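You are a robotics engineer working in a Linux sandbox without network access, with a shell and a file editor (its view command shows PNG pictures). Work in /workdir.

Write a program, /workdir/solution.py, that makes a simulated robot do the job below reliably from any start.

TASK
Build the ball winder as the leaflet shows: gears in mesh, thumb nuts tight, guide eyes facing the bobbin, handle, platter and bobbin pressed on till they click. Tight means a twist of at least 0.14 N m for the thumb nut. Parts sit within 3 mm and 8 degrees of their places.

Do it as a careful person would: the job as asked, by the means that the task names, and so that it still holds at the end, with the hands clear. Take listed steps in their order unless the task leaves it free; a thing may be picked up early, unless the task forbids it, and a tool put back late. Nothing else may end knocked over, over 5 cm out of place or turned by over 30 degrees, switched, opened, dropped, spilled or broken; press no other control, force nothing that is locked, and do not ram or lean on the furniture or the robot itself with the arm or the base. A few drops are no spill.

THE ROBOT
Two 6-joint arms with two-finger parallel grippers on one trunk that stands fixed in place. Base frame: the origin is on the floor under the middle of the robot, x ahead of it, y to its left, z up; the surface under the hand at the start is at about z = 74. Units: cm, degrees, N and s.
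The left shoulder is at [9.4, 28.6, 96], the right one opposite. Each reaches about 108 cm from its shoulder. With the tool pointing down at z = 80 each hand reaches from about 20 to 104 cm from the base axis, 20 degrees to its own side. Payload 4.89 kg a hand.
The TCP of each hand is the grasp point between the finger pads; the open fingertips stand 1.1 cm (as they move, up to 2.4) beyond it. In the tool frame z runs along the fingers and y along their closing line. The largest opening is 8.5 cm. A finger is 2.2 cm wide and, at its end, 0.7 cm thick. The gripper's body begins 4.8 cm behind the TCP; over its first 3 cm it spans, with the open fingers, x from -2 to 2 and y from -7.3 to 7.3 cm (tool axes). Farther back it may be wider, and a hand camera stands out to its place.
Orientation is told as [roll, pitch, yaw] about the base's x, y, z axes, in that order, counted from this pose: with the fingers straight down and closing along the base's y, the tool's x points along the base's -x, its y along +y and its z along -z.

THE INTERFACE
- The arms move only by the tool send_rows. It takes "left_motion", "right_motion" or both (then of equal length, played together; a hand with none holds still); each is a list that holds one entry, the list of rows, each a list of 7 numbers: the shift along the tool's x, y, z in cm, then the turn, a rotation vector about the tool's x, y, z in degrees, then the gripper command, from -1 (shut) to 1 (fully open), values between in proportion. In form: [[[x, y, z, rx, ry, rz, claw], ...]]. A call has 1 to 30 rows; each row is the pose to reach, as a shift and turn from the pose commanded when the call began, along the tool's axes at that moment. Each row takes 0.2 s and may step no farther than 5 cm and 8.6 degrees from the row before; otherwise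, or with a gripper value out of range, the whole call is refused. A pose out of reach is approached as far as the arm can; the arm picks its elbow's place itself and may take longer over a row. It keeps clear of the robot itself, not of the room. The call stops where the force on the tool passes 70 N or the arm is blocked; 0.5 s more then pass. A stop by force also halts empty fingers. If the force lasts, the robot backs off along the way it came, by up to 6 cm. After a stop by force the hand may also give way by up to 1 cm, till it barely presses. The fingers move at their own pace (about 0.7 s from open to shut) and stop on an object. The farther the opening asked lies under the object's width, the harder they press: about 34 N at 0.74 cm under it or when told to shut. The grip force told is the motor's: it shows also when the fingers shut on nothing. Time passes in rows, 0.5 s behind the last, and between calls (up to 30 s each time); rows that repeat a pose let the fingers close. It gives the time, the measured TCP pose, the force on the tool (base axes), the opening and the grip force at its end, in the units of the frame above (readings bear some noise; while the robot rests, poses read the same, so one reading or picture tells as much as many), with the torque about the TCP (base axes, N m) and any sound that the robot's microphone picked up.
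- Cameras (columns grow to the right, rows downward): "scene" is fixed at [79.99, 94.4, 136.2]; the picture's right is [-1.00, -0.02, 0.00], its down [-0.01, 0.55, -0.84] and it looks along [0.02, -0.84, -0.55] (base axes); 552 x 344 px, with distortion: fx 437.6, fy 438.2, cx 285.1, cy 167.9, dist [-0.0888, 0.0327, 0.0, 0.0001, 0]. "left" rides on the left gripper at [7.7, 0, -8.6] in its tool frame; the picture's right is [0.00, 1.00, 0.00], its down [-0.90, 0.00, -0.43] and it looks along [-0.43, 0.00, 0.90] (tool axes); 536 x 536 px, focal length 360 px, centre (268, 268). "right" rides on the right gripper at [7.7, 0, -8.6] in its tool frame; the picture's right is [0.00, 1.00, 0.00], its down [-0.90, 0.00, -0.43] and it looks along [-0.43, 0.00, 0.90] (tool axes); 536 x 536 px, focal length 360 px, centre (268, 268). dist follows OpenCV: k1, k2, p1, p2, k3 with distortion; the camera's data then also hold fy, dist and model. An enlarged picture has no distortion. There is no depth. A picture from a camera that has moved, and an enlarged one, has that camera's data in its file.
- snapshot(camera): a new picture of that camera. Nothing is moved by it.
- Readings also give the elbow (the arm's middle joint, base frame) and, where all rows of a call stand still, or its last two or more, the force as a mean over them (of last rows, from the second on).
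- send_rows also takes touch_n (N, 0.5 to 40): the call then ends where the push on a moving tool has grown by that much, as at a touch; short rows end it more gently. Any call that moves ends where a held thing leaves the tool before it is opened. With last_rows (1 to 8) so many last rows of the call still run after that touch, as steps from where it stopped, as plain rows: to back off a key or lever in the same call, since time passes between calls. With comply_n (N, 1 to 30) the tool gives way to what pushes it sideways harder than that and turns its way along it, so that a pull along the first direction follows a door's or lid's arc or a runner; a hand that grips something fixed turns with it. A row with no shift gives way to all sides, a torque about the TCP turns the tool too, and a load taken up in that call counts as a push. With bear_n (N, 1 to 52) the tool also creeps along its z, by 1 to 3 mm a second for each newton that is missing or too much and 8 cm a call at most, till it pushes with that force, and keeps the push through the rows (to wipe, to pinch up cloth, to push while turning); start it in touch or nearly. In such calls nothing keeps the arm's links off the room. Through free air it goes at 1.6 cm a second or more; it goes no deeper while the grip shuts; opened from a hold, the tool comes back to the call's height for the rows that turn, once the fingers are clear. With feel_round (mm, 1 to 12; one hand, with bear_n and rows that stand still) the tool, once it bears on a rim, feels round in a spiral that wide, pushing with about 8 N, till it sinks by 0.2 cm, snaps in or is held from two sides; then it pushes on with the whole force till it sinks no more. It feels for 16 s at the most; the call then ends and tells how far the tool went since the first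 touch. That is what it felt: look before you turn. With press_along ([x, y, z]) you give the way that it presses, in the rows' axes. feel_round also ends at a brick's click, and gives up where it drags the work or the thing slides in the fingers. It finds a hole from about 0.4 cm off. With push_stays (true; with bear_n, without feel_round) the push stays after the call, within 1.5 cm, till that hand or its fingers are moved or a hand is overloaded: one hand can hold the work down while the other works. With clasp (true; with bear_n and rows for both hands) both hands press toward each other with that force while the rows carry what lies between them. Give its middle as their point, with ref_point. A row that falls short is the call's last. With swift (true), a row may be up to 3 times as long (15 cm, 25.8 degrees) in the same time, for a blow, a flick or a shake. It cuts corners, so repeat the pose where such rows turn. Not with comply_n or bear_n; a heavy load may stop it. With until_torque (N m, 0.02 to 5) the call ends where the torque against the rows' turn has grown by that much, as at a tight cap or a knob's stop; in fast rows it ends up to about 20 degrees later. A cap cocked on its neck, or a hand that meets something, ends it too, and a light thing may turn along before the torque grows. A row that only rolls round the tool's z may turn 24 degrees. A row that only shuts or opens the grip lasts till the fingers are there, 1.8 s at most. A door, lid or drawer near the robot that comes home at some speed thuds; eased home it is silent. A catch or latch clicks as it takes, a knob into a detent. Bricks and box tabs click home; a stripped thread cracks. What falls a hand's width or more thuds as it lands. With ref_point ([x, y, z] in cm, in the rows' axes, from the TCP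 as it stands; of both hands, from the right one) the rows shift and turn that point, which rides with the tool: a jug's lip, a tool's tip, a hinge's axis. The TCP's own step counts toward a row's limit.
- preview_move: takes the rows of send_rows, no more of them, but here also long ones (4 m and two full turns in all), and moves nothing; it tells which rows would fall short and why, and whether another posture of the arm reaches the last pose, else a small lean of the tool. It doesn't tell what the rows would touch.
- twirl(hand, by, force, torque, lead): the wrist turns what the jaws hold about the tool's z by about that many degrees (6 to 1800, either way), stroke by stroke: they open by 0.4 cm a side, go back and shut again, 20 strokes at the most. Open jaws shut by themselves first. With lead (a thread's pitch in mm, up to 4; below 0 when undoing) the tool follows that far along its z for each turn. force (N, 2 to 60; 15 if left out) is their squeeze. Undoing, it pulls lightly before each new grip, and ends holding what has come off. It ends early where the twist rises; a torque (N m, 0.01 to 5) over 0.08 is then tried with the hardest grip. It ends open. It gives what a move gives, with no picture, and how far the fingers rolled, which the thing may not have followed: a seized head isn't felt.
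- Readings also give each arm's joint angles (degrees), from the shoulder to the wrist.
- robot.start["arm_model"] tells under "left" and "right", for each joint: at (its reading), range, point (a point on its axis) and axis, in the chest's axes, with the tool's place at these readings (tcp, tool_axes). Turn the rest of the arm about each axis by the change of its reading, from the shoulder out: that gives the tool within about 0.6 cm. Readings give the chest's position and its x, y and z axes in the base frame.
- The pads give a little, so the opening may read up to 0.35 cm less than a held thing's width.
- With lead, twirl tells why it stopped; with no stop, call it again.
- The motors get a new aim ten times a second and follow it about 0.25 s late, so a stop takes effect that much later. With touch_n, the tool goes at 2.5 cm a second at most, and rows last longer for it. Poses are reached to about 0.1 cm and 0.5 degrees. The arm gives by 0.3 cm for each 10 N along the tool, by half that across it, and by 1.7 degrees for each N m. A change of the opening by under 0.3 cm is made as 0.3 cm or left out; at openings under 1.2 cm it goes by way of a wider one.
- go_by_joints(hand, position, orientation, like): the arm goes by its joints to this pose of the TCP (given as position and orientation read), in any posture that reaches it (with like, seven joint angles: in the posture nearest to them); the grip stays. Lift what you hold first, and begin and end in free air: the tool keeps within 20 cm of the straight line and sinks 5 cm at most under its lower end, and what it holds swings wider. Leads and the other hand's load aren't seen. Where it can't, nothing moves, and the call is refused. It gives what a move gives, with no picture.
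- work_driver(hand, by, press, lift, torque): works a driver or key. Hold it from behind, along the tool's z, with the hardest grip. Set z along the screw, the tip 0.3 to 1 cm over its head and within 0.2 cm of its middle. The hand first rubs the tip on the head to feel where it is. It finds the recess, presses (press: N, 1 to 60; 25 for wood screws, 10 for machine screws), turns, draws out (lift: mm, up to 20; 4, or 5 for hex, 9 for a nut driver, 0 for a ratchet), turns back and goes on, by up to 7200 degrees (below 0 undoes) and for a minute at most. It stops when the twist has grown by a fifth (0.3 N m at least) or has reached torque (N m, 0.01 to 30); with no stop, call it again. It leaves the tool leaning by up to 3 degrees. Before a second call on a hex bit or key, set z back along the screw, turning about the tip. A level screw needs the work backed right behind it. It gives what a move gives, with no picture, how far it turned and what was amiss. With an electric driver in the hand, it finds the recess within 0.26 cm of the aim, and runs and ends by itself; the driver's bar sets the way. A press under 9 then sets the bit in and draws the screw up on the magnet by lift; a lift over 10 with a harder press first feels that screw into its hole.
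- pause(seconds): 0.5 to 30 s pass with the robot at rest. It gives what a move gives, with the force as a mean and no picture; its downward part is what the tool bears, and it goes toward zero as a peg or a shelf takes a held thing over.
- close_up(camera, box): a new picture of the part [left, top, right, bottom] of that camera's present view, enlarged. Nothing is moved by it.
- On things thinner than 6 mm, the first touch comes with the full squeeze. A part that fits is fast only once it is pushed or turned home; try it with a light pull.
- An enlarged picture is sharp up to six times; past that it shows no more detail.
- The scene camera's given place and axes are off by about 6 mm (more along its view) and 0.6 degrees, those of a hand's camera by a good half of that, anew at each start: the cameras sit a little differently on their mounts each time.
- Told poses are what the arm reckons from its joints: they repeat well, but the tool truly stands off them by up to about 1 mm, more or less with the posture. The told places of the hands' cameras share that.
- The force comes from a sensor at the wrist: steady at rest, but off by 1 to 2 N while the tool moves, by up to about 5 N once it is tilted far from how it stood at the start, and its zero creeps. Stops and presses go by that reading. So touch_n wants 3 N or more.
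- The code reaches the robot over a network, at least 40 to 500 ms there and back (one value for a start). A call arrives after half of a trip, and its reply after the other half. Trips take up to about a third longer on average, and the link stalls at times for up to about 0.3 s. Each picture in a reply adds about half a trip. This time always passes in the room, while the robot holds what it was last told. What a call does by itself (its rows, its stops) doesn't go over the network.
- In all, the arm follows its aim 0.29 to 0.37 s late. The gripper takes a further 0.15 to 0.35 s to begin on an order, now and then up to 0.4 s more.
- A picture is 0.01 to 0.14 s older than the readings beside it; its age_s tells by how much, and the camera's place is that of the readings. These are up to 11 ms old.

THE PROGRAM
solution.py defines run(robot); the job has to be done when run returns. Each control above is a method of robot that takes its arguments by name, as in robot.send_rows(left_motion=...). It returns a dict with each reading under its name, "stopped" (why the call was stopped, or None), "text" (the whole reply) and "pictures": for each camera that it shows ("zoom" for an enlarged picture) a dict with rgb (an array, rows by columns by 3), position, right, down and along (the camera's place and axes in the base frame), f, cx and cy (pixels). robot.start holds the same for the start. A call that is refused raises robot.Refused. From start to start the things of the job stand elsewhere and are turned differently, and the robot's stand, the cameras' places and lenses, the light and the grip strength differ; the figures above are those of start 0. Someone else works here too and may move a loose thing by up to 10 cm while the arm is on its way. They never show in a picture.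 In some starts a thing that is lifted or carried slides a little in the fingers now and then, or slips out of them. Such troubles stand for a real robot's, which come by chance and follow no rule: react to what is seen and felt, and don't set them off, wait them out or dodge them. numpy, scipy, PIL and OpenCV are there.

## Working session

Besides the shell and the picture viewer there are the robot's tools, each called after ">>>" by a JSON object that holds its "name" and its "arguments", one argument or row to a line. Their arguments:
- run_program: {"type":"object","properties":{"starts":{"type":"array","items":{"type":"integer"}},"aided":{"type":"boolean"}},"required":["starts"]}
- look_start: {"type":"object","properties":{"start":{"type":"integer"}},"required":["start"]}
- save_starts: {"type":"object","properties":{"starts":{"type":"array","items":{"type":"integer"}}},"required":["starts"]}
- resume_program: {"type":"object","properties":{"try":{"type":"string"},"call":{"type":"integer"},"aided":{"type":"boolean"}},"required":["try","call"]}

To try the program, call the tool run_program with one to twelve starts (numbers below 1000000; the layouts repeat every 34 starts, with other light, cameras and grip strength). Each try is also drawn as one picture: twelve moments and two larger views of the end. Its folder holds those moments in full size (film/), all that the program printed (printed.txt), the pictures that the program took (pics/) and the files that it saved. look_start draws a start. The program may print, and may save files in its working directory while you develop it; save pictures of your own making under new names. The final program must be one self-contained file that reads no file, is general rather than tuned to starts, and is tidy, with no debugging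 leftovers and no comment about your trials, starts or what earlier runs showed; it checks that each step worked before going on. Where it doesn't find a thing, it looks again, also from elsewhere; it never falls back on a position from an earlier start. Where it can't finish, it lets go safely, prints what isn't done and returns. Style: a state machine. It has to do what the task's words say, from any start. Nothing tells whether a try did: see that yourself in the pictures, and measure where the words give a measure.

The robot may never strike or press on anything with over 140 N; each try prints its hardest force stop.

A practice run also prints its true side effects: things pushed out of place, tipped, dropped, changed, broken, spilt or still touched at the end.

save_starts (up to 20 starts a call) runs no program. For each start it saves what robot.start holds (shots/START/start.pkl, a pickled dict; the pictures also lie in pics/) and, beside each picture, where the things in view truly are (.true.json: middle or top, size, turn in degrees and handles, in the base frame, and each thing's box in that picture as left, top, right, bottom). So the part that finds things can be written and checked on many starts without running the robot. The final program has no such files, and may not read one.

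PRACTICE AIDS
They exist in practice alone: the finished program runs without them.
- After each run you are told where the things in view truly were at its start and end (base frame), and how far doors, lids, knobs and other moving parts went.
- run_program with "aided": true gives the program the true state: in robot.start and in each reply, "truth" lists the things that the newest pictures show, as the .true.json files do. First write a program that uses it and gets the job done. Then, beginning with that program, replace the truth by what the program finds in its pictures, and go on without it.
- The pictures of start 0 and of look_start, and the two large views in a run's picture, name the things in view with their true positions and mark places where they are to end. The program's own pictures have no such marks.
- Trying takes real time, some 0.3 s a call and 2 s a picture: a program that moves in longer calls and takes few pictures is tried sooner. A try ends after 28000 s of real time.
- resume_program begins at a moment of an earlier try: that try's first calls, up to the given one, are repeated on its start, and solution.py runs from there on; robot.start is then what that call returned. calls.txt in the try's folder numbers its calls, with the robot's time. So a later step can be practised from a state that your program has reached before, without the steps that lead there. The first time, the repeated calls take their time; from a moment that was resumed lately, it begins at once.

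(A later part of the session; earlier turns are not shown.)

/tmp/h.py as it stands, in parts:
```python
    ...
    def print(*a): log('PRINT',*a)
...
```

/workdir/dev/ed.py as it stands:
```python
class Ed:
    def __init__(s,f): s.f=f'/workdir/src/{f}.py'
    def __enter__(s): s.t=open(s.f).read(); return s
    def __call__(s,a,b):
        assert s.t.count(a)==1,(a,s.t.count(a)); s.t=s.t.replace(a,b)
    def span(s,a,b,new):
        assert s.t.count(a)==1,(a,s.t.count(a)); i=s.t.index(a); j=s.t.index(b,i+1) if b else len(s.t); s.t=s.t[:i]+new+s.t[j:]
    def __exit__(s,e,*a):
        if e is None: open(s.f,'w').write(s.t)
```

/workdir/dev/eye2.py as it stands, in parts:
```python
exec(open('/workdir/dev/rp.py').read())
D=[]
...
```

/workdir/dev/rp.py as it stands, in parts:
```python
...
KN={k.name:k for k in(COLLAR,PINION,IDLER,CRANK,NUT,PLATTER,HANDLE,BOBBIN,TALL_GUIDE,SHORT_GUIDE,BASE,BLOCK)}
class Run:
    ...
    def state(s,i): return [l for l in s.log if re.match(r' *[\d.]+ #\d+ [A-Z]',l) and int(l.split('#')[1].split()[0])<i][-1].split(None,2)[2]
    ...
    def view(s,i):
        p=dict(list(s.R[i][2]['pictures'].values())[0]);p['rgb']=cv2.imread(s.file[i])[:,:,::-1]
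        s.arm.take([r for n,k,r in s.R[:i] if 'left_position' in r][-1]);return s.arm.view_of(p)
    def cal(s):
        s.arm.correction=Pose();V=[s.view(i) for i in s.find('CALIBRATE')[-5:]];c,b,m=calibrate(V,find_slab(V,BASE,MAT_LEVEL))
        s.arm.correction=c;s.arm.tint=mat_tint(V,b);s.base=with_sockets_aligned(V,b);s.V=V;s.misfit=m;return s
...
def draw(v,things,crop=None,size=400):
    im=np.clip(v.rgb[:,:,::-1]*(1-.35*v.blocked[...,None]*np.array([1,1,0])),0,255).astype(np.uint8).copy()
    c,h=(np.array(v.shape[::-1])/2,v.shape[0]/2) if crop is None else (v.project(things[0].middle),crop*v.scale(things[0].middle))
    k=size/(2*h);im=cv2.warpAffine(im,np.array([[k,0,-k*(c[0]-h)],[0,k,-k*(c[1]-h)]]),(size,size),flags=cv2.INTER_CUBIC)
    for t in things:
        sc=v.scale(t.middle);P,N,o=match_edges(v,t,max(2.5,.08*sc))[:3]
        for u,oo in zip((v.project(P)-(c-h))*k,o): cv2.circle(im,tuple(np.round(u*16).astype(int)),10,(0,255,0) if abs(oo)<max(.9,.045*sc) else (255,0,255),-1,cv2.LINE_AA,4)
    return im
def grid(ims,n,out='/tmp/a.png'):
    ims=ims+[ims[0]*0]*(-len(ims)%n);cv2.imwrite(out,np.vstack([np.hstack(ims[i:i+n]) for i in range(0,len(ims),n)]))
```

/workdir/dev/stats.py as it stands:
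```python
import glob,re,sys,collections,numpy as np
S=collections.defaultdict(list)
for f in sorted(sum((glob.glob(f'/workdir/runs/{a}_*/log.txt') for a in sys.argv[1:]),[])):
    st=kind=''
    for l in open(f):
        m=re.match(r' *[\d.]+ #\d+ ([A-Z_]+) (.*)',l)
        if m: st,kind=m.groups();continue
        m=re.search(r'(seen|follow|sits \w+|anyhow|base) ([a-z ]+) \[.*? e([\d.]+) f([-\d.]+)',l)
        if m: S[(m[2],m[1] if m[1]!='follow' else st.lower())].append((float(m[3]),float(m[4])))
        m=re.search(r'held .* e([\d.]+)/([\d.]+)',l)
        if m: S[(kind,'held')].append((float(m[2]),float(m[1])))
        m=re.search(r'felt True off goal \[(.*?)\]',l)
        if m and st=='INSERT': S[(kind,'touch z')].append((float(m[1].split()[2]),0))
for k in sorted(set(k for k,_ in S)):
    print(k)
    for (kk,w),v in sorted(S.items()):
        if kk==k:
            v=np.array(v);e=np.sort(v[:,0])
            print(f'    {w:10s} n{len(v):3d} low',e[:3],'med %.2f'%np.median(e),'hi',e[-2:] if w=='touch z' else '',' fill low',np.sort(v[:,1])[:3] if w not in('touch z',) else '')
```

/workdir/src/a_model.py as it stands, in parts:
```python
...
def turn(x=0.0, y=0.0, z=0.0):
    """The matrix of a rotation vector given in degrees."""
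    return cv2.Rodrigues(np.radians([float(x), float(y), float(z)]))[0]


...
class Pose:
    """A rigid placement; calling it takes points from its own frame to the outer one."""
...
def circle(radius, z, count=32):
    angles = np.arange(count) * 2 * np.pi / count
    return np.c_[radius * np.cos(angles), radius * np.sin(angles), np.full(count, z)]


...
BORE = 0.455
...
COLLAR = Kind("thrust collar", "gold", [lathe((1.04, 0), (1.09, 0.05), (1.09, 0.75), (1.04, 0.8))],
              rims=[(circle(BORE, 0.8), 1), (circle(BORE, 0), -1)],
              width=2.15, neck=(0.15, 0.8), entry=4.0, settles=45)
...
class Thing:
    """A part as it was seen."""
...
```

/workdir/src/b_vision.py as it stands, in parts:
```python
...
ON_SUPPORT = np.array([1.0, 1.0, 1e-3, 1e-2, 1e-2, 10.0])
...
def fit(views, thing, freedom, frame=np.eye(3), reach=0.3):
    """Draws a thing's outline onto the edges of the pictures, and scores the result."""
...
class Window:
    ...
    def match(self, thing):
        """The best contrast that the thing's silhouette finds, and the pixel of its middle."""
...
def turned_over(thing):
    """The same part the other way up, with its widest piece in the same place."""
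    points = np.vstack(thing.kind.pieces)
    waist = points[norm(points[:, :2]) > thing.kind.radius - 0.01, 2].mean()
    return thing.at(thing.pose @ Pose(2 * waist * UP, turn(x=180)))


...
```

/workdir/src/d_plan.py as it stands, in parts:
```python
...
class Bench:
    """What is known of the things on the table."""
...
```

```bash
cd /workdir && python3 dev/stats.py 020 2>&1 | tail -50; awk '$1>85 && $1<260' runs/020_start303/log.txt | cut -c1-200 | grep -v seen
```

```text
project board
    seen       n 19 low [0. 0. 0.] med 0.00 hi   fill low [0.66 0.67 0.67]
short yarn guide
    approach   n 12 low [0.82 0.83 0.83] med 0.90 hi   fill low [0.69 0.71 0.71]
    grasp      n 12 low [0.87 0.88 0.88] med 0.91 hi   fill low [0.73 0.75 0.76]
    held       n 13 low [0.79 0.91 1.  ] med 1.00 hi   fill low [0.43 0.47 1.  ]
    seen       n 19 low [0.82 0.82 0.83] med 0.87 hi   fill low [0.63 0.63 0.64]
    sits True  n 12 low [0.89 0.91 0.92] med 0.98 hi   fill low [0.82 0.84 0.85]
    touch z    n 12 low [-0.07 -0.04 -0.02] med 0.08 hi [1.41 1.63]  fill low 
spindle pinion
    anyhow     n  1 low [0.92] med 0.92 hi   fill low [0.91]
    approach   n 13 low [0.28 0.93 0.93] med 0.94 hi   fill low [0.07 0.89 0.9 ]
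    grasp      n 12 low [0.94 0.96 0.97] med 0.98 hi   fill low [0.94 0.94 0.94]
    held       n 12 low [0.95 0.97 0.98] med 0.99 hi   fill low [0.52 0.73 0.98]
    seen       n 15 low [0.82 0.83 0.92] med 0.94 hi   fill low [0.83 0.84 0.84]
    sits True  n 12 low [0.96 0.97 0.97] med 0.98 hi   fill low [0.94 0.94 0.94]
    touch z    n 12 low [-0.07 -0.06 -0.05] med -0.03 hi [1.45 2.05]  fill low 
tall yarn guide
    approach   n 12 low [0.93 0.94 0.95] med 0.97 hi   fill low [0.7 0.7 0.7]
    grasp      n 12 low [0.9  0.92 0.94] med 0.97 hi   fill low [0.69 0.69 0.72]
    held       n 13 low [0.95 0.97 0.99] med 1.00 hi   fill low [0.59 0.83 0.97]
    seen       n 19 low [0.86 0.87 0.87] med 0.90 hi   fill low [0.72 0.73 0.73]
    sits True  n 12 low [0.88 0.9  0.91] med 0.94 hi   fill low [0.9  0.9  0.91]
    touch z    n 12 low [0.07 0.09 0.09] med 0.11 hi [0.34 1.45]  fill low 
thrust collar
    anyhow     n  6 low [0.86 0.88 0.89] med 0.90 hi   fill low [0.81 0.82 0.83]
    approach   n 40 low [0.74 0.74 0.81] med 0.93 hi   fill low [0.81 0.81 0.82]
    grasp      n 40 low [0.33 0.72 0.72] med 0.93 hi   fill low [0.   0.87 0.87]
    held       n 40 low [0.87 0.88 0.88] med 1.00 hi   fill low [0.61 0.63 0.63]
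    seen       n 36 low [0.68 0.69 0.73] med 0.86 hi   fill low [0.74 0.75 0.75]
    sits True  n 36 low [0.79 0.81 0.83] med 0.86 hi   fill low [0.76 0.77 0.79]
    touch z    n 36 low [0.01 0.01 0.01] med 0.05 hi [3.79 3.82]  fill low 
thumb nut
    anyhow     n  1 low [0.83] med 0.83 hi   fill low [0.7]
    approach   n 25 low [0.13 0.83 0.84] med 0.87 hi   fill low [0.42 0.64 0.67]
    grasp      n 24 low [0.87 0.87 0.88] med 0.89 hi   fill low [0.65 0.66 0.66]
    held       n 24 low [0.95 0.95 0.95] med 0.96 hi   fill low [0.45 0.55 0.95]
    seen       n 32 low [0.74 0.77 0.79] med 0.86 hi   fill low [0.63 0.64 0.67]
    sits True  n 24 low [0.88 0.9  0.9 ] med 0.93 hi   fill low [0.78 0.78 0.78]
    touch z    n 24 low [0.65 0.68 0.68] med 0.70 hi [0.73 0.73]  fill low 
winder base
    base       n326 low [0.95 0.95 0.95] med 1.00 hi   fill low [0.85 0.85 0.86]
winder bobbin
    anyhow     n  1 low [0.99] med 0.99 hi   fill low [0.96]
    approach   n 13 low [0.95 0.96 0.97] med 0.99 hi   fill low [0.95 0.96 0.96]
    grasp      n 13 low [0.99 0.99 0.99] med 1.00 hi   fill low [0.93 0.93 0.93]
    held       n 12 low [0.97 0.99 1.  ] med 1.00 hi   fill low [0.97 0.99 1.  ]
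    seen       n 18 low [0.9  0.94 0.95] med 0.99 hi   fill low [0.91 0.91 0.91]
    sits True  n 12 low [0.99 0.99 1.  ] med 1.00 hi   fill low [0.96 0.96 0.96]
    touch z    n 12 low [0.1  0.1  0.11] med 0.12 hi [0.14 0.15]  fill low 
  85.6      #53 send_rows {'bear_n': 4.0} [84.41, 12.17, 80.02] F [-2.4, -1.5, 3.5] w 2.09 []
  85.6    pressed [-0.   -0.01  0.03]
  85.6 #53 RELEASE thrust collar
  88.6 #55 INSPECT thrust collar
  92.0    base winder base [0.01 0.01 0.  ] h-0.0 l0.0 e1.00 f0.93 shift 0.01
  92.0    gears []
  92.0    sits True thrust collar [-0.28 -0.03  2.85] h1.4 l0.1 e0.90 f0.84 [-0.02 -0.03  0.05]
  92.0 #59 APPROACH thrust collar
  96.3    follow thrust collar [-12.98 -14.01   0.  ] h113.6 l0.0 e0.94 f0.85 goal [83.51 31.09 77.21] y4.9 t0.0
  99.4    felt False off goal [-0.07 -0.01  0.02] [83.51 31.09 77.21] y4.9 t0.0
  99.4 #64 GRASP thrust collar
  99.4    follow thrust collar [-13. -14.   0.] h116.0 l0.0 e0.92 f0.90 goal [83.54 31.09 77.21] y4.9 t0.0
 102.8 #67 CARRY thrust collar
 106.2      #69 send_rows {} [81.71, 14.4, 85.27] F [-0.1, 0.4, -0.9] w 0.0 ['stopped in row 6 (left hand): the held thing left the tool']
 107.9 PRINT CARRY (thrust collar): it slipped out of the fingers
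 107.9 #70 RECOVER thrust collar
 111.3    base winder base [-0.    0.01 -0.  ] h-0.0 l0.0 e0.99 f0.93 shift 0.02
 111.3    gears []
 111.3 #73 APPROACH thrust collar
 111.3 #73 SEARCH thrust collar
 122.0    tint [0.97 0.99 1.04]
 135.2    anyhow thrust collar [ -3.16 -11.88  -0.01] h107.2 l1.7 e0.90 f0.83
 135.2 #87 APPROACH thrust collar
 140.2    follow thrust collar [ -3.15 -11.89  -0.01] h103.1 l0.0 e0.74 f0.84 goal [78.04 22.65 77.2 ] y-5.1 t0.0
 143.3    felt False off goal [ 0.01 -0.05 -0.02] [78.04 22.65 77.2 ] y-5.1 t0.0
 143.3 #92 GRASP thrust collar
 143.3    follow thrust collar [ -3.15 -11.86  -0.01] h101.6 l0.0 e0.72 f0.89 goal [78.06 22.63 77.2 ] y-5.1 t0.0
 145.1 #94 CARRY thrust collar
 148.7    base winder base [-0.02  0.03 -0.  ] h0.0 l0.0 e1.00 f0.97 shift 0.04
 148.7    held [0.   0.   2.56] slant -0.3 spin -151.7 -> [-0.23  0.    2.82] slant 11.9 spin -151.2 e0.66/0.88
 148.7 PRINT CARRY (thrust collar): it has turned in the fingers
 148.7 #98 RECOVER thrust collar
 158.0    base winder base [-0.    0.03 -0.  ] h0.0 l0.0 e1.00 f0.94 shift 0.03
 158.0    gears []
 158.0 #100 CARRY thrust collar
 160.4    base winder base [0.01 0.03 0.  ] h-0.0 l0.0 e1.00 f0.95 shift 0.03
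 160.4    held [-0.23  0.    2.82] slant 11.9 spin -151.2 -> [0.25 0.   2.25] slant -6.3 spin -151.6 e0.63/0.90
 160.4 PRINT CARRY (thrust collar): it has turned in the fingers
 160.4 #103 RECOVER thrust collar
 169.2    base winder base [-0.01  0.01 -0.  ] h-0.0 l0.0 e1.00 f0.94 shift 0.02
 169.2    gears []
 169.2 #105 CARRY thrust collar
 169.2 #105 SET_DOWN thrust collar
 177.9      #108 send_rows {'touch_n': 4.0} [77.99, 28.62, 77.33] F [0.3, 0.7, 0.8] w 1.91 ['stopped in row 15 TOUCH']
 177.9    felt True off goal [0. 0. 0.] [77.99 28.62 77.33] y-150.2 t16.3
 190.1    anyhow thrust collar [ -8.1  -15.96  -0.02] h14.8 l3.3 e0.88 f0.82
 190.1 PRINT SET_DOWN (thrust collar): it was set down for a better grip
 190.1 #116 RECOVER thrust collar
 194.2    base winder base [-0.    0.01  0.  ] h-0.0 l0.0 e1.00 f0.97 shift 0.02
 194.2    gears []
 194.2 #118 APPROACH thrust collar
 198.5    follow thrust collar [ -8.09 -15.99  -0.02] h11.2 l0.0 e0.74 f0.82 goal [78.65 29.04 77.18] y4.9 t0.0
 201.6    felt False off goal [0.03 0.02 0.06] [78.65 29.04 77.18] y4.9 t0.0
 201.6 #123 GRASP thrust collar
 201.6    follow thrust collar [ -8.1  -15.95  -0.02] h12.5 l0.0 e0.72 f0.89 goal [78.68 29.01 77.18] y4.9 t0.0
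 203.4 #125 CARRY thrust collar
 207.2    base winder base [-0.04  0.01  0.  ] h0.0 l0.0 e1.00 f0.96 shift 0.05
 207.2    held [ 0.02 -0.    2.56] slant -0.2 spin -52.2 -> [-0.22  0.    2.79] slant 12.4 spin -52.8 e0.72/0.90
 207.2 PRINT CARRY (thrust collar): it has turned in the fingers
 207.2 #129 RECOVER thrust collar
 216.0    base winder base [ 0.01  0.02 -0.  ] h-0.0 l0.0 e1.00 f0.97 shift 0.02
 216.0    gears []
 216.0 #131 CARRY thrust collar
 218.6    base winder base [0.04 0.03 0.  ] h0.0 l0.0 e1.00 f0.93 shift 0.05
 218.6    held [-0.22  0.    2.79] slant 12.4 spin -52.8 -> [-0.25  0.    2.84] slant 12.5 spin -52.8 e0.63/0.87
 218.6 #134 INSERT thrust collar
 227.5      #136 send_rows {'touch_n': 4.0} [81.18, 8.57, 84.05] F [0.0, -0.1, 1.2] w 2.09 ['stopped in row 5 TOUCH']
 227.5    felt True off goal [ 0.02 -0.03  3.79] [81.18  8.57 84.05] y-90.2 t12.3
 227.5 #136 SETTLE thrust collar
 233.0      #137 send_rows {'bear_n': 8.0} [81.17, 8.53, 84.03] F [0.3, -1.0, 7.4] w 2.09 []
 233.0    pressed [ 0.01 -0.07  3.77]
 233.0    held [-0.25  0.    2.84] slant 12.5 spin -52.8 -> [-0.21  0.    2.76] slant 10.3 spin -52.6 e0.61/0.88
 248.7      #139 send_rows {'bear_n': 8.0, 'feel_round': 4} [81.12, 8.38, 79.98] F [-0.3, 0.5, 1.5] w 2.09 ['the left tool went since the first touch: [-0.04, -0.15, -4.02]', 'stopped in row 5 (left h
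 248.7    pressed [-0.04 -0.29 -0.2 ]
 248.7 #139 PRESS thrust collar
 250.4      #140 send_rows {'bear_n': 4.0} [81.12, 8.38, 79.98] F [-1.2, 1.6, 4.8] w 2.09 []
 250.4    pressed [-0.04 -0.29 -0.2 ]
 250.4 #140 RELEASE thrust collar
 253.4 #142 INSPECT thrust collar
 257.0    base winder base [ 0.02 -0.01  0.  ] h-0.0 l0.0 e0.99 f0.93 shift 0.02
 257.0    gears []
 257.0    sits True thrust collar [ 4.35 -0.04  2.81] h-0.1 l0.2 e0.79 f0.79 [ 0.05 -0.04  0.01]
 257.0 #146 APPROACH spindle pinion
```

View /workdir/runs/020_start303/film.png

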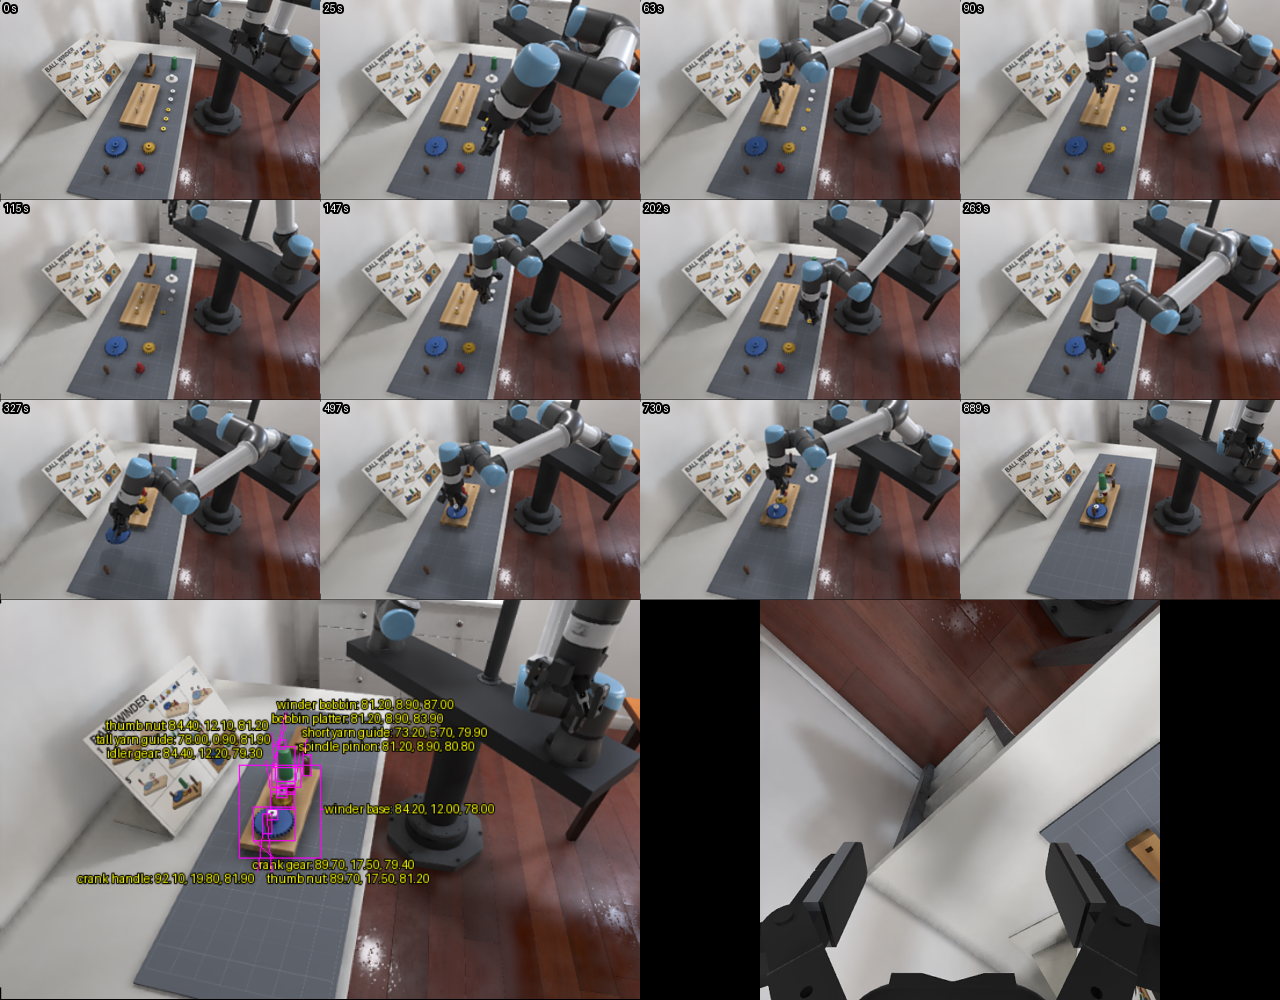

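```bash
cd /workdir && ls runs/020_start303/pics | head -70 | tr '\n' ' '; cat dev/rp.py; grep -n "held" runs/020_start303/log.txt | head -3; grep -E "collar" runs/020_start305/log.txt | grep -E "follow|anyhow|sits" | cut -c1-150; grep held runs/020_start305/log.txt | head -4
```

```text
000_left.json 000_left.png 000_right.json 000_right.png 000_scene.json 000_scene.png 004_left.json 004_left.png 006_left.json 006_left.png 009_left.json 009_left.png 011_left.json 011_left.png 014_left.json 014_left.png 017_left.json 017_left.png 019_left.json 019_left.png 021_left.json 021_left.png 024_left.json 024_left.png 028_left.json 028_left.png 031_left.json 031_left.png 036_left.json 036_left.png 037_zoom.json 037_zoom.png 047_left.json 047_left.png 048_zoom.json 048_zoom.png 052_left.json 052_left.png 055_left.json 055_left.png 060_left.json 060_left.png 061_zoom.json 061_zoom.png 071_left.json 071_left.png 072_zoom.json 072_zoom.png 076_left.json 076_left.png 079_left.json 079_left.png 089_left.json 089_left.png 092_left.json 092_left.png 094_left.json 094_left.png 096_left.json 096_left.png 099_left.json 099_left.png 102_left.json 102_left.png 104_left.json 104_left.png 106_left.json 106_left.png 110_left.json 110_left.png import pickle,time,sys,json,glob,re,os
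exec(''.join(open(f).read() for f in sorted(glob.glob('/workdir/src/[a-f]_*.py'))))
np.set_printoptions(precision=2,suppress=True,linewidth=190)
KN={k.name:k for k in(COLLAR,PINION,IDLER,CRANK,NUT,PLATTER,HANDLE,BOBBIN,TALL_GUIDE,SHORT_GUIDE,BASE,BLOCK)}
class Run:
    def __init__(s,d):
        s.d=d=glob.glob(f'/workdir/runs/{d}')[0];s.R=pickle.load(open(d+'/rec.pkl','rb'));s.log=open(d+'/log.txt').read().split('\n')
        fs=sorted((f for f in glob.glob(d+'/pics/*.png') if '/000_' not in f),key=lambda f:int(os.path.basename(f).split('_')[0]))
        s.idx=[i for i,(n,k,r) in enumerate(s.R) if i and r['pictures']];s.file=dict(zip(s.idx,fs[-len(s.idx):]))
        s.start=s.R[0][2]
        for c,p in s.start['pictures'].items(): p['rgb']=cv2.imread(f'{d}/pics/000_{c}.png')[:,:,::-1]
        s.arm=Arm(s,'left');s.cache={}
    def state(s,i): return [l for l in s.log if re.match(r' *[\d.]+ #\d+ [A-Z]',l) and int(l.split('#')[1].split()[0])<i][-1].split(None,2)[2]
    def find(s,txt): return [i for i in s.idx if txt in s.state(i)]
    def view(s,i):
        p=dict(list(s.R[i][2]['pictures'].values())[0]);p['rgb']=cv2.imread(s.file[i])[:,:,::-1]
        s.arm.take([r for n,k,r in s.R[:i] if 'left_position' in r][-1]);return s.arm.view_of(p)
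    def cal(s):
        s.arm.correction=Pose();V=[s.view(i) for i in s.find('CALIBRATE')[-5:]];c,b,m=calibrate(V,find_slab(V,BASE,MAT_LEVEL))
        s.arm.correction=c;s.arm.tint=mat_tint(V,b);s.base=with_sockets_aligned(V,b);s.V=V;s.misfit=m;return s
    def at(s,k,u,v,z=0,sunk=False): return Thing(k,s.base.pose@Pose((u,v,z)),sunk)
def draw(v,things,crop=None,size=400):
    im=np.clip(v.rgb[:,:,::-1]*(1-.35*v.blocked[...,None]*np.array([1,1,0])),0,255).astype(np.uint8).copy()
    c,h=(np.array(v.shape[::-1])/2,v.shape[0]/2) if crop is None else (v.project(things[0].middle),crop*v.scale(things[0].middle))
    k=size/(2*h);im=cv2.warpAffine(im,np.array([[k,0,-k*(c[0]-h)],[0,k,-k*(c[1]-h)]]),(size,size),flags=cv2.INTER_CUBIC)
    for t in things:
        sc=v.scale(t.middle);P,N,o=match_edges(v,t,max(2.5,.08*sc))[:3]
        for u,oo in zip((v.project(P)-(c-h))*k,o): cv2.circle(im,tuple(np.round(u*16).astype(int)),10,(0,255,0) if abs(oo)<max(.9,.045*sc) else (255,0,255),-1,cv2.LINE_AA,4)
    return im
def grid(ims,n,out='/tmp/a.png'):
    ims=ims+[ims[0]*0]*(-len(ims)%n);cv2.imwrite(out,np.vstack([np.hstack(ims[i:i+n]) for i in range(0,len(ims),n)]))
28:  50.8    held [-0.05 -0.    2.56] slant -0.0 spin -172.2 -> [0.02 0.   2.52] slant -0.5 spin -172.2 e1.00/1.00
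48:  77.9    held [-0.01 -0.    2.6 ] slant 0.1 spin 172.3 -> [0.05 0.   2.56] slant -0.5 spin 172.3 e1.00/1.00
67: 106.2      #69 send_rows {} [81.71, 14.4, 85.27] F [-0.1, 0.4, -0.9] w 0.0 ['stopped in row 6 (left hand): the held thing left the tool']
  46.1    follow thrust collar [ -7.05 -14.01  -0.  ] h112.3 l0.0 e0.94 f0.84 goal [79.27 26.83 77.21] y-5.0 t0.0
  49.6    follow thrust collar [ -7.09 -14.    -0.  ] h111.1 l0.0 e0.93 f0.89 goal [79.31 26.85 77.21] y-5.0 t0.0
  70.2    sits True thrust collar [-7.78  0.01  2.85] h-0.3 l0.1 e0.87 f0.79 [0.04 0.01 0.05]
  75.4    follow thrust collar [ -1.05 -14.01  -0.  ] h134.6 l0.0 e0.96 f0.82 goal [75.02 22.59 77.21] y15.0 t0.0
  78.8    follow thrust collar [ -1.07 -13.99  -0.  ] h138.0 l0.0 e0.94 f0.88 goal [75.06 22.59 77.21] y15.0 t0.0
 100.2    sits True thrust collar [-0.22 -0.01  2.9 ] h0.1 l0.1 e0.86 f0.79 [ 0.04 -0.01  0.1 ]
 105.6    follow thrust collar [-13.04 -14.04  -0.  ] h136.0 l0.0 e0.96 f0.82 goal [83.49 31.08 77.21] y15.0 t0.0
 109.1    follow thrust collar [-13.07 -14.03  -0.  ] h137.5 l0.0 e0.94 f0.88 goal [83.52 31.1  77.21] y15.0 t0.0
 146.8    anyhow thrust collar [-12.98 -14.06   0.01] h94.6 l2.6 e0.86 f0.81
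 151.6    follow thrust collar [-13.01 -14.07   0.01] h92.4 l0.0 e0.95 f0.82 goal [83.45 31.08 77.22] y15.0 t0.0
 155.1    follow thrust collar [-13.05 -14.08   0.01] h94.3 l0.0 e0.94 f0.87 goal [83.47 31.11 77.22] y15.0 t0.0
 177.1    sits True thrust collar [ 4.29 -0.02  2.85] h-2.1 l0.1 e0.88 f0.76 [-0.01 -0.02  0.05]
  55.4    held [-0.02  0.    2.57] slant -0.1 spin -161.1 -> [0.03 0.   2.52] slant -0.6 spin -161.1 e1.00/1.00
  84.8    held [-0.07 -0.    2.63] slant 0.1 spin -167.9 -> [0.   0.   2.57] slant -0.2 spin -167.9 e1.00/1.00
 112.8      #67 send_rows {} [83.49, 31.12, 84.82] F [0.7, -0.4, -0.6] w 0.0 ['stopped in row 5 (left hand): the held thing left the tool']
 161.4    held [0.04 0.   2.63] slant 0.1 spin -124.2 -> [0.07 0.   2.58] slant -0.6 spin -124.2 e1.00/1.00
```

```bash
cd /workdir && cat > /tmp/v.py <<'EOF'
exec(open('/workdir/dev/rp.py').read())
r=Run('020_start303')
ims=[]
for i in r.idx:
    if 'collar' in r.state(i) and 'zoom' in r.file[i]:
        im=cv2.resize(cv2.imread(r.file[i]),(400,400),interpolation=cv2.INTER_AREA);cv2.putText(im,f'{i} {r.state(i)[:8]}',(5,20),0,.6,(0,255,255),2);ims.append(im)
grid(ims,4)
EOF
python3 /tmp/v.py
```

```text
(no output)
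```

View /tmp/a.png

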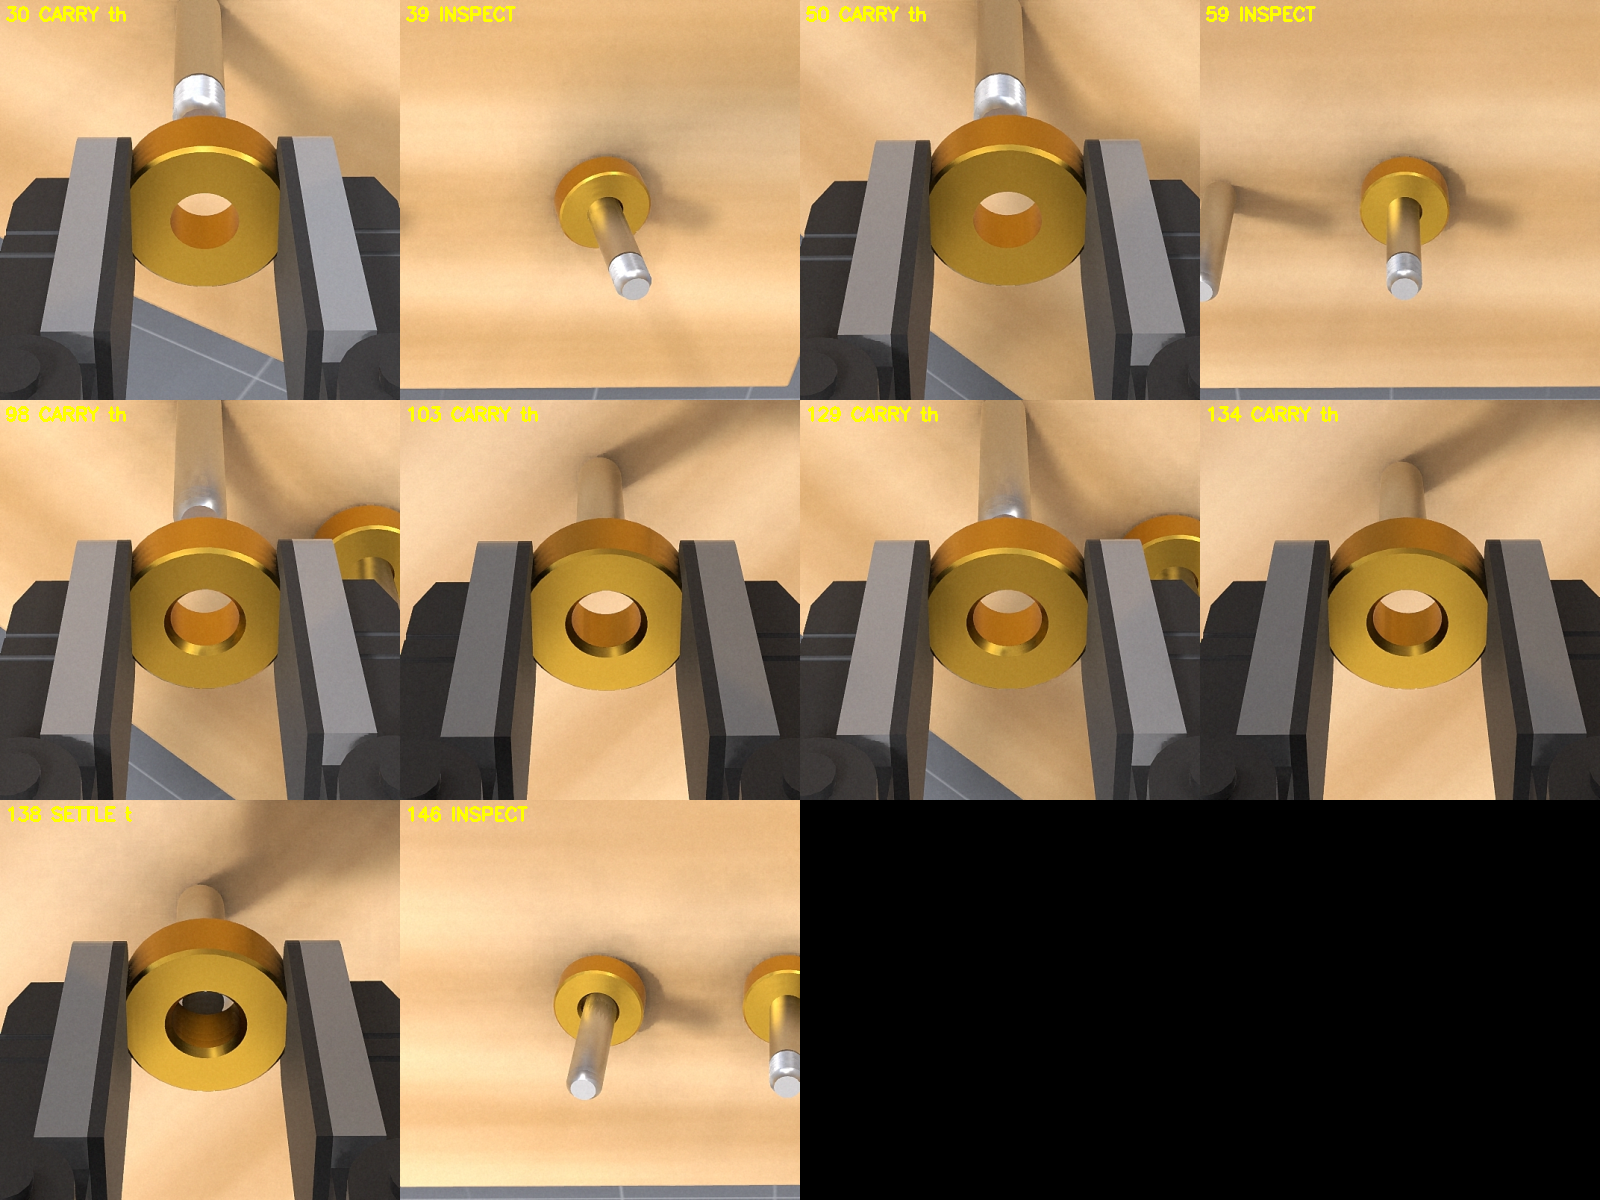

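```bash
cd /workdir && cat dev/h_flip.py; grep -E "follow .* l180" runs/01[5-9]*/log.txt | cut -c1-170; echo; grep -E "follow thrust" runs/01*/log.txt | awk '{for(i=1;i<=NF;i++) if($i ~ /^e0\.[0-7]/) print}' | cut -c1-150 | head -20
```

```text
def _flipper(plan):
    """plan -> {step index: throw it down upside down}"""
    global print
    def print(*a): log('PRINT',*a)
    init=Builder.__init__
    def new_init(s,robot):
        init(s,robot);s.rng=np.random.default_rng(int(robot.start['pictures']['scene']['rgb'].sum())%100000);s.flips=dict(plan);s.todo=[STEPS[i] for i in s.flips]
    Builder.__init__=new_init
    pf=Planner.pick_for
    def new_pf(P,thing,seat):
        s=_B[0]
        if not s.flips[STEPS.index(s.todo[0])]: return pf(P,thing,seat)
        return max(P.picks(thing),key=lambda o:2*o[1].tilt-o[0])[1]
    Planner.pick_for=new_pf
    carry=Builder.carry
    def new_carry(s):
        i=STEPS.index(s.todo[0]);arm=s.arm;P=s.planner
        if not s.flips[i]: return carry(s)
        s.flips[i]-=1;held=arm.held;spot=P.spots(held.kind,s.bench.site((0,-12,0)),None)[0];rel=s.bench.relief(.8);cloud=P.cloud(8.5);cloud=np.vstack([cloud,hand_points(8.5)]);opts=[]
        for yaw in range(0,360,15):
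            for tilt in range(-75,-39,5):
                a=arm.unwound(Aim.bringing(held.middle,spot,yaw,tilt));a=a.shifted(UP*(.3-P.gap(rel,a,cloud)))
                if P.reaches(a,2): opts.append((a.p[2]+tilt*.16,a))
        for _,a in sorted(opts,key=lambda o:o[0]):
            try: P.route(a,8.5);break
            except Trouble: pass
        P.travel(a.shifted(UP));arm.move(a);log('   DROP',_aim(a),_th(arm.carried));raise Dropped(arm.release(8.5))
    Builder.carry=new_carry
    sb=Builder.after_setback
    def new_sb(s,state,trouble):
        n=sb(s,state,trouble)
        if s.setbacks>7 and len(s.todo)>1 and not s.arm.held:
            k=s.todo.pop(0).kind;_print('GAVE UP',k.name);s.setbacks=0;return State.RECOVER
        return n
    Builder.after_setback=new_sb
    _after(Builder,'withdraw',lambda s,r:_print('left',[t.kind.name for t in s.todo]))
_after(Planner,'pinch',lambda s,r,*a:log('   pinch',_aim(r[0]),r[1]))
runs/015_start119/log.txt: 321.2    follow idler gear [-20.47  -6.54   2.2 ] h-126.4 l180.0 e0.92 f0.95 goal [94.04 31.04 77.61] y15.0 t0.0
runs/015_start119/log.txt: 324.9    follow idler gear [-20.48  -6.54   2.2 ] h-126.4 l180.0 e0.94 f0.95 goal [94.05 31.03 77.61] y15.0 t0.0
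runs/015_start119/log.txt: 357.4    follow idler gear [ -3.97 -13.93   2.24] h-131.7 l180.0 e0.95 f0.96 goal [77.16 24.55 77.65] y-0.0 t0.0
runs/015_start119/log.txt: 361.1    follow idler gear [ -3.96 -13.89   2.24] h-131.7 l180.0 e0.88 f0.95 goal [77.18 24.52 77.65] y-0.0 t0.0
runs/015_start119/log.txt: 393.6    follow idler gear [-25.95 -14.     2.2 ] h-71.7 l180.0 e0.97 f0.93 goal [92.62 40.18 77.61] y-120.0 t0.0
runs/015_start119/log.txt: 397.3    follow idler gear [-25.94 -14.01   2.2 ] h-71.7 l180.0 e0.96 f0.92 goal [92.61 40.18 77.61] y-120.0 t0.0
runs/015_start119/log.txt: 427.6    follow idler gear [-25.99 -13.99   2.19] h-131.6 l180.0 e0.93 f0.96 goal [92.66 40.2  77.6 ] y-0.0 t0.0
runs/015_start119/log.txt: 431.3    follow idler gear [-25.98 -13.97   2.19] h-131.6 l180.0 e0.95 f0.95 goal [92.66 40.18 77.6 ] y-0.0 t0.0
runs/015_start119/log.txt: 464.4    follow idler gear [-26.1  -14.05   2.2 ] h-51.5 l180.0 e0.97 f0.93 goal [92.69 40.31 77.61] y90.0 t0.0
runs/015_start119/log.txt: 468.1    follow idler gear [-26.07 -14.04   2.2 ] h-51.5 l180.0 e0.97 f0.92 goal [92.68 40.29 77.61] y90.0 t0.0
runs/015_start119/log.txt: 503.1    follow idler gear [-26.03 -13.98   2.22] h128.1 l180.0 e0.97 f0.92 goal [92.69 40.21 77.63] y90.0 t0.0
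runs/015_start119/log.txt: 506.8    follow idler gear [-26.04 -13.95   2.22] h128.1 l180.0 e0.96 f0.92 goal [92.72 40.2  77.63] y90.0 t0.0
runs/018_start129/log.txt: 500.7    follow thumb nut [-4.32  1.54  4.15] h-17.9 l180.0 e0.80 f0.82 goal [85.38 11.32 79.89] y75.0 t55.0
runs/018_start129/log.txt: 504.4    follow thumb nut [-4.31  1.52  4.15] h-16.7 l180.0 e0.88 f0.75 goal [85.36 11.32 79.89] y75.0 t55.0
runs/018_start130/log.txt:1230.4    follow thumb nut [  5.88 -11.77   1.34] h-47.6 l180.0 e0.81 f0.78 goal [72.34 17.15 77.04] y60.0 t55.0
runs/018_start130/log.txt:1234.0    follow thumb nut [  5.89 -11.77   1.34] h-47.7 l180.0 e0.77 f0.61 goal [72.34 17.15 77.04] y60.0 t55.0
runs/019_start132/log.txt: 274.8    follow idler gear [ -1.08 -13.35   2.19] h-50.8 l180.0 e0.90 f0.93 goal [74.51 21.65 77.01] y60.0 t55.0
runs/019_start132/log.txt: 279.8    follow idler gear [ -1.12 -13.32   2.19] h-50.8 l180.0 e0.93 f0.92 goal [74.56 21.66 77.01] y60.0 t55.0
runs/019_start132/log.txt: 482.5    follow thumb nut [ -0.62 -12.89   1.33] h-49.5 l180.0 e0.75 f0.78 goal [74.55 20.47 77.01] y45.0 t55.0
runs/019_start132/log.txt: 487.2    follow thumb nut [ -0.61 -12.86   1.33] h-48.4 l180.0 e0.78 f0.52 goal [74.57 20.45 77.01] y45.0 t55.0
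runs/019_start133/log.txt: 227.5    follow idler gear [ -0.82 -13.16   2.22] h-43.5 l180.0 e0.91 f0.92 goal [76.24 23.2  76.94] y60.0 t55.0
runs/019_start133/log.txt: 231.4    follow idler gear [ -0.82 -13.16   2.22] h-43.5 l180.0 e0.95 f0.92 goal [76.24 23.2  76.94] y60.0 t55.0
runs/019_start133/log.txt: 400.7    follow thumb nut [ -0.9  -13.29   1.35] h-40.4 l180.0 e0.68 f0.77 goal [76.42 22.58 76.94] y30.0 t55.0
runs/019_start133/log.txt: 404.2    follow thumb nut [ -0.92 -13.32   1.35] h-40.5 l180.0 e0.77 f0.56 goal [76.42 22.61 76.94] y30.0 t55.0
runs/019_start134/log.txt: 237.4    follow idler gear [ -1.29 -13.48   2.22] h-133.4 l180.0 e0.86 f0.92 goal [72.   18.67 76.95] y60.0 t55.0
runs/019_start134/log.txt: 241.6    follow idler gear [ -1.31 -13.5    2.22] h-133.4 l180.0 e0.93 f0.91 goal [72.   18.7  76.95] y60.0 t55.0

runs/010_start101/log.txt: 111.8    follow thrust collar [-11.12 -11.89   0.  ] h137.2 l0.0 e0.42 f0.00 goal [83.55 31.01 77.22] y5.1 t0.0
runs/010_start102/log.txt: 122.5    follow thrust collar [-13.02 -13.99   0.  ] h120.7 l0.0 e0.79 f0.84 goal [83.57 31.   77.17] y4.9 t0.0
runs/010_start105/log.txt:  57.5    follow thrust collar [ -9.43 -15.53   0.  ] h154.3 l0.0 e0.23 f0.00 goal [77.77 25.28 77.08] y-5.1 t0.0
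runs/010_start107/log.txt:  96.3    follow thrust collar [-16.33 -14.29   0.  ] h129.9 l0.0 e0.12 f0.00 goal [80.22 26.88 77.11] y-5.2 t0.0
runs/011_start109/log.txt:  46.3    follow thrust collar [ -7.03 -13.96  -0.  ] h137.1 l0.0 e0.76 f0.85 goal [79.36 26.29 77.19] y-4.7 t0.0
runs/011_start113/log.txt:  53.3    follow thrust collar [ -7.02 -13.99  -0.  ] h126.5 l0.0 e0.77 f0.82 goal [79.02 26.71 77.16] y-4.5 t0.0
runs/013_start207/log.txt:  48.6    follow thrust collar [ -7.04 -13.98  -0.  ] h166.6 l0.0 e0.62 f0.81 goal [77.83 25.22 77.24] y-5.1 t0.0
runs/013_start207/log.txt:  78.7    follow thrust collar [ -1.07 -14.01  -0.  ] h158.2 l0.0 e0.69 f0.78 goal [73.58 21.02 77.24] y14.9 t0.0
runs/013_start215/log.txt:  77.1    follow thrust collar [ -3.48 -15.55  -0.  ] h147.2 l0.0 e0.71 f0.00 goal [74.84 22.35 77.17] y-4.4 t0.0
runs/014_start207/log.txt:  47.5    follow thrust collar [ -7.03 -13.97  -0.  ] h144.8 l0.0 e0.62 f0.82 goal [77.84 25.21 77.26] y-5.1 t0.0
runs/014_start207/log.txt:  77.5    follow thrust collar [ -1.06 -14.    -0.  ] h145.6 l0.0 e0.68 f0.78 goal [73.59 21.01 77.26] y14.9 t0.0
runs/015_start114/log.txt:  45.9    follow thrust collar [ -6.98 -13.99  -0.  ] h136.2 l0.0 e0.75 f0.81 goal [79.25 26.78 77.25] y-5.0 t0.0
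runs/015_start114/log.txt:  82.7    follow thrust collar [ -6.98 -12.29  -0.  ] h142.7 l0.0 e0.76 f0.82 goal [80.45 25.58 77.25] y-5.0 t0.0
runs/015_start114/log.txt: 113.4    follow thrust collar [ -0.99 -13.96  -0.  ] h146.3 l0.0 e0.78 f0.81 goal [75.03 22.53 77.25] y-5.0 t0.0
runs/015_start114/log.txt: 142.7    follow thrust collar [-12.98 -13.99  -0.  ] h137.1 l0.0 e0.75 f0.79 goal [83.5  31.03 77.25] y15.0 t0.0
runs/015_start114/log.txt: 179.5    follow thrust collar [-11.88 -13.06  -0.  ] h130.3 l0.0 e0.76 f0.78 goal [83.38 29.59 77.25] y15.0 t0.0
runs/015_start116/log.txt: 166.4    follow thrust collar [-13.1  -14.15  -0.  ] h160.1 l0.0 e0.78 f0.82 goal [83.49 31.12 77.22] y5.0 t0.0
runs/016_start123/log.txt:  46.7    follow thrust collar [ -7.03 -13.95  -0.  ] h141.7 l0.0 e0.68 f0.84 goal [79.01 26.01 77.22] y-14.9 t0.0
runs/016_start123/log.txt:  50.0    follow thrust collar [ -7.07 -13.95  -0.  ] h141.6 l0.0 e0.76 f0.89 goal [79.03 26.03 77.22] y-14.9 t0.0
runs/016_start123/log.txt: 102.8    follow thrust collar [-7.81  0.03  2.84] h-33.8 l0.0 e0.77 f0.76 goal [89.46 16.7  80.05] y-14.9 t0.0
```

```bash
cd /workdir && cat > /tmp/e.py <<'EOF'
exec(open('/workdir/dev/ed.py').read())
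with Ed('a_model') as e:
    e("BORE = 0.455\n","BORE, MOUTH = 0.455, 0.555     # a bore's radius, and that of the chamfer at its foot\n")
    e("rims=[(circle(BORE, 0.8), 1), (circle(BORE, 0), -1)]","rims=[(circle(BORE, 0.8), 1), (circle(MOUTH, 0), -1)]")
EOF
python3 /tmp/e.py
cat > /tmp/v.py <<'EOF'
exec(open('/workdir/dev/rp.py').read())
ims=[]
for d in ('019_start132','019_start133','018_start129','020_start303'):
    r=Run(d).cal();site=Bench(r.base).site
    for l in r.log:
        m=re.match(r' *([\d.]+) +follow (.*?) \[(.*?)\] h(\S+) l(\S+) e(\S+)',l)
        if not m or not(float(m[5])>170 or (d[-3:]=='303' and 'collar' in m[2] and 95<float(m[1])<150)): continue
        i=min(r.idx,key=lambda i:abs([q for n,k,q in r.R[:i+1] if 't' in q][-1]['t']-float(m[1])))
        v=r.view(i);k=KN[m[2]];res=[]
        for rad in (.455,.555):
            kk=copy.copy(k);kk.rims=[(circle(rad,0),-1) if s<0 and lp[0,0]<.6 else (lp,s) for lp,s in k.rims]
            t=Thing(kk,site@Pose(np.array(m[3].split(),float),turn(z=float(m[4]))@turn(x=float(m[5]))))
            if k is COLLAR: t=turned_over(t)
            t=fit([v],t,ON_SUPPORT);res.append(round(t.edges,2))
        print(d,m[1],m[2],m[6],res);ims.append(draw(v,[t],1.8,260))
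grid(ims,6)
EOF
python3 /tmp/v.py
```

```text
019_start132 274.8 idler gear 0.90 [np.float64(0.9), np.float64(0.8)]
019_start132 279.8 idler gear 0.93 [np.float64(0.93), np.float64(0.83)]
019_start132 482.5 thumb nut 0.75 [np.float64(0.76), np.float64(0.61)]
019_start132 487.2 thumb nut 0.78 [np.float64(0.78), np.float64(0.86)]
019_start133 227.5 idler gear 0.91 [np.float64(0.91), np.float64(0.79)]
019_start133 231.4 idler gear 0.95 [np.float64(0.95), np.float64(0.84)]
019_start133 400.7 thumb nut 0.68 [np.float64(0.67), np.float64(0.68)]
019_start133 404.2 thumb nut 0.77 [np.float64(0.77), np.float64(0.86)]
018_start129 500.7 thumb nut 0.80 [np.float64(0.8), np.float64(0.63)]
018_start129 504.4 thumb nut 0.88 [np.float64(0.87), np.float64(0.8)]
020_start303 96.3 thrust collar 0.94 [np.float64(0.93), np.float64(0.53)]
020_start303 99.4 thrust collar 0.92 [np.float64(0.91), np.float64(0.55)]
020_start303 140.2 thrust collar 0.74 [np.float64(0.78), np.float64(0.65)]
020_start303 143.3 thrust collar 0.72 [np.float64(0.72), np.float64(0.92)]
```

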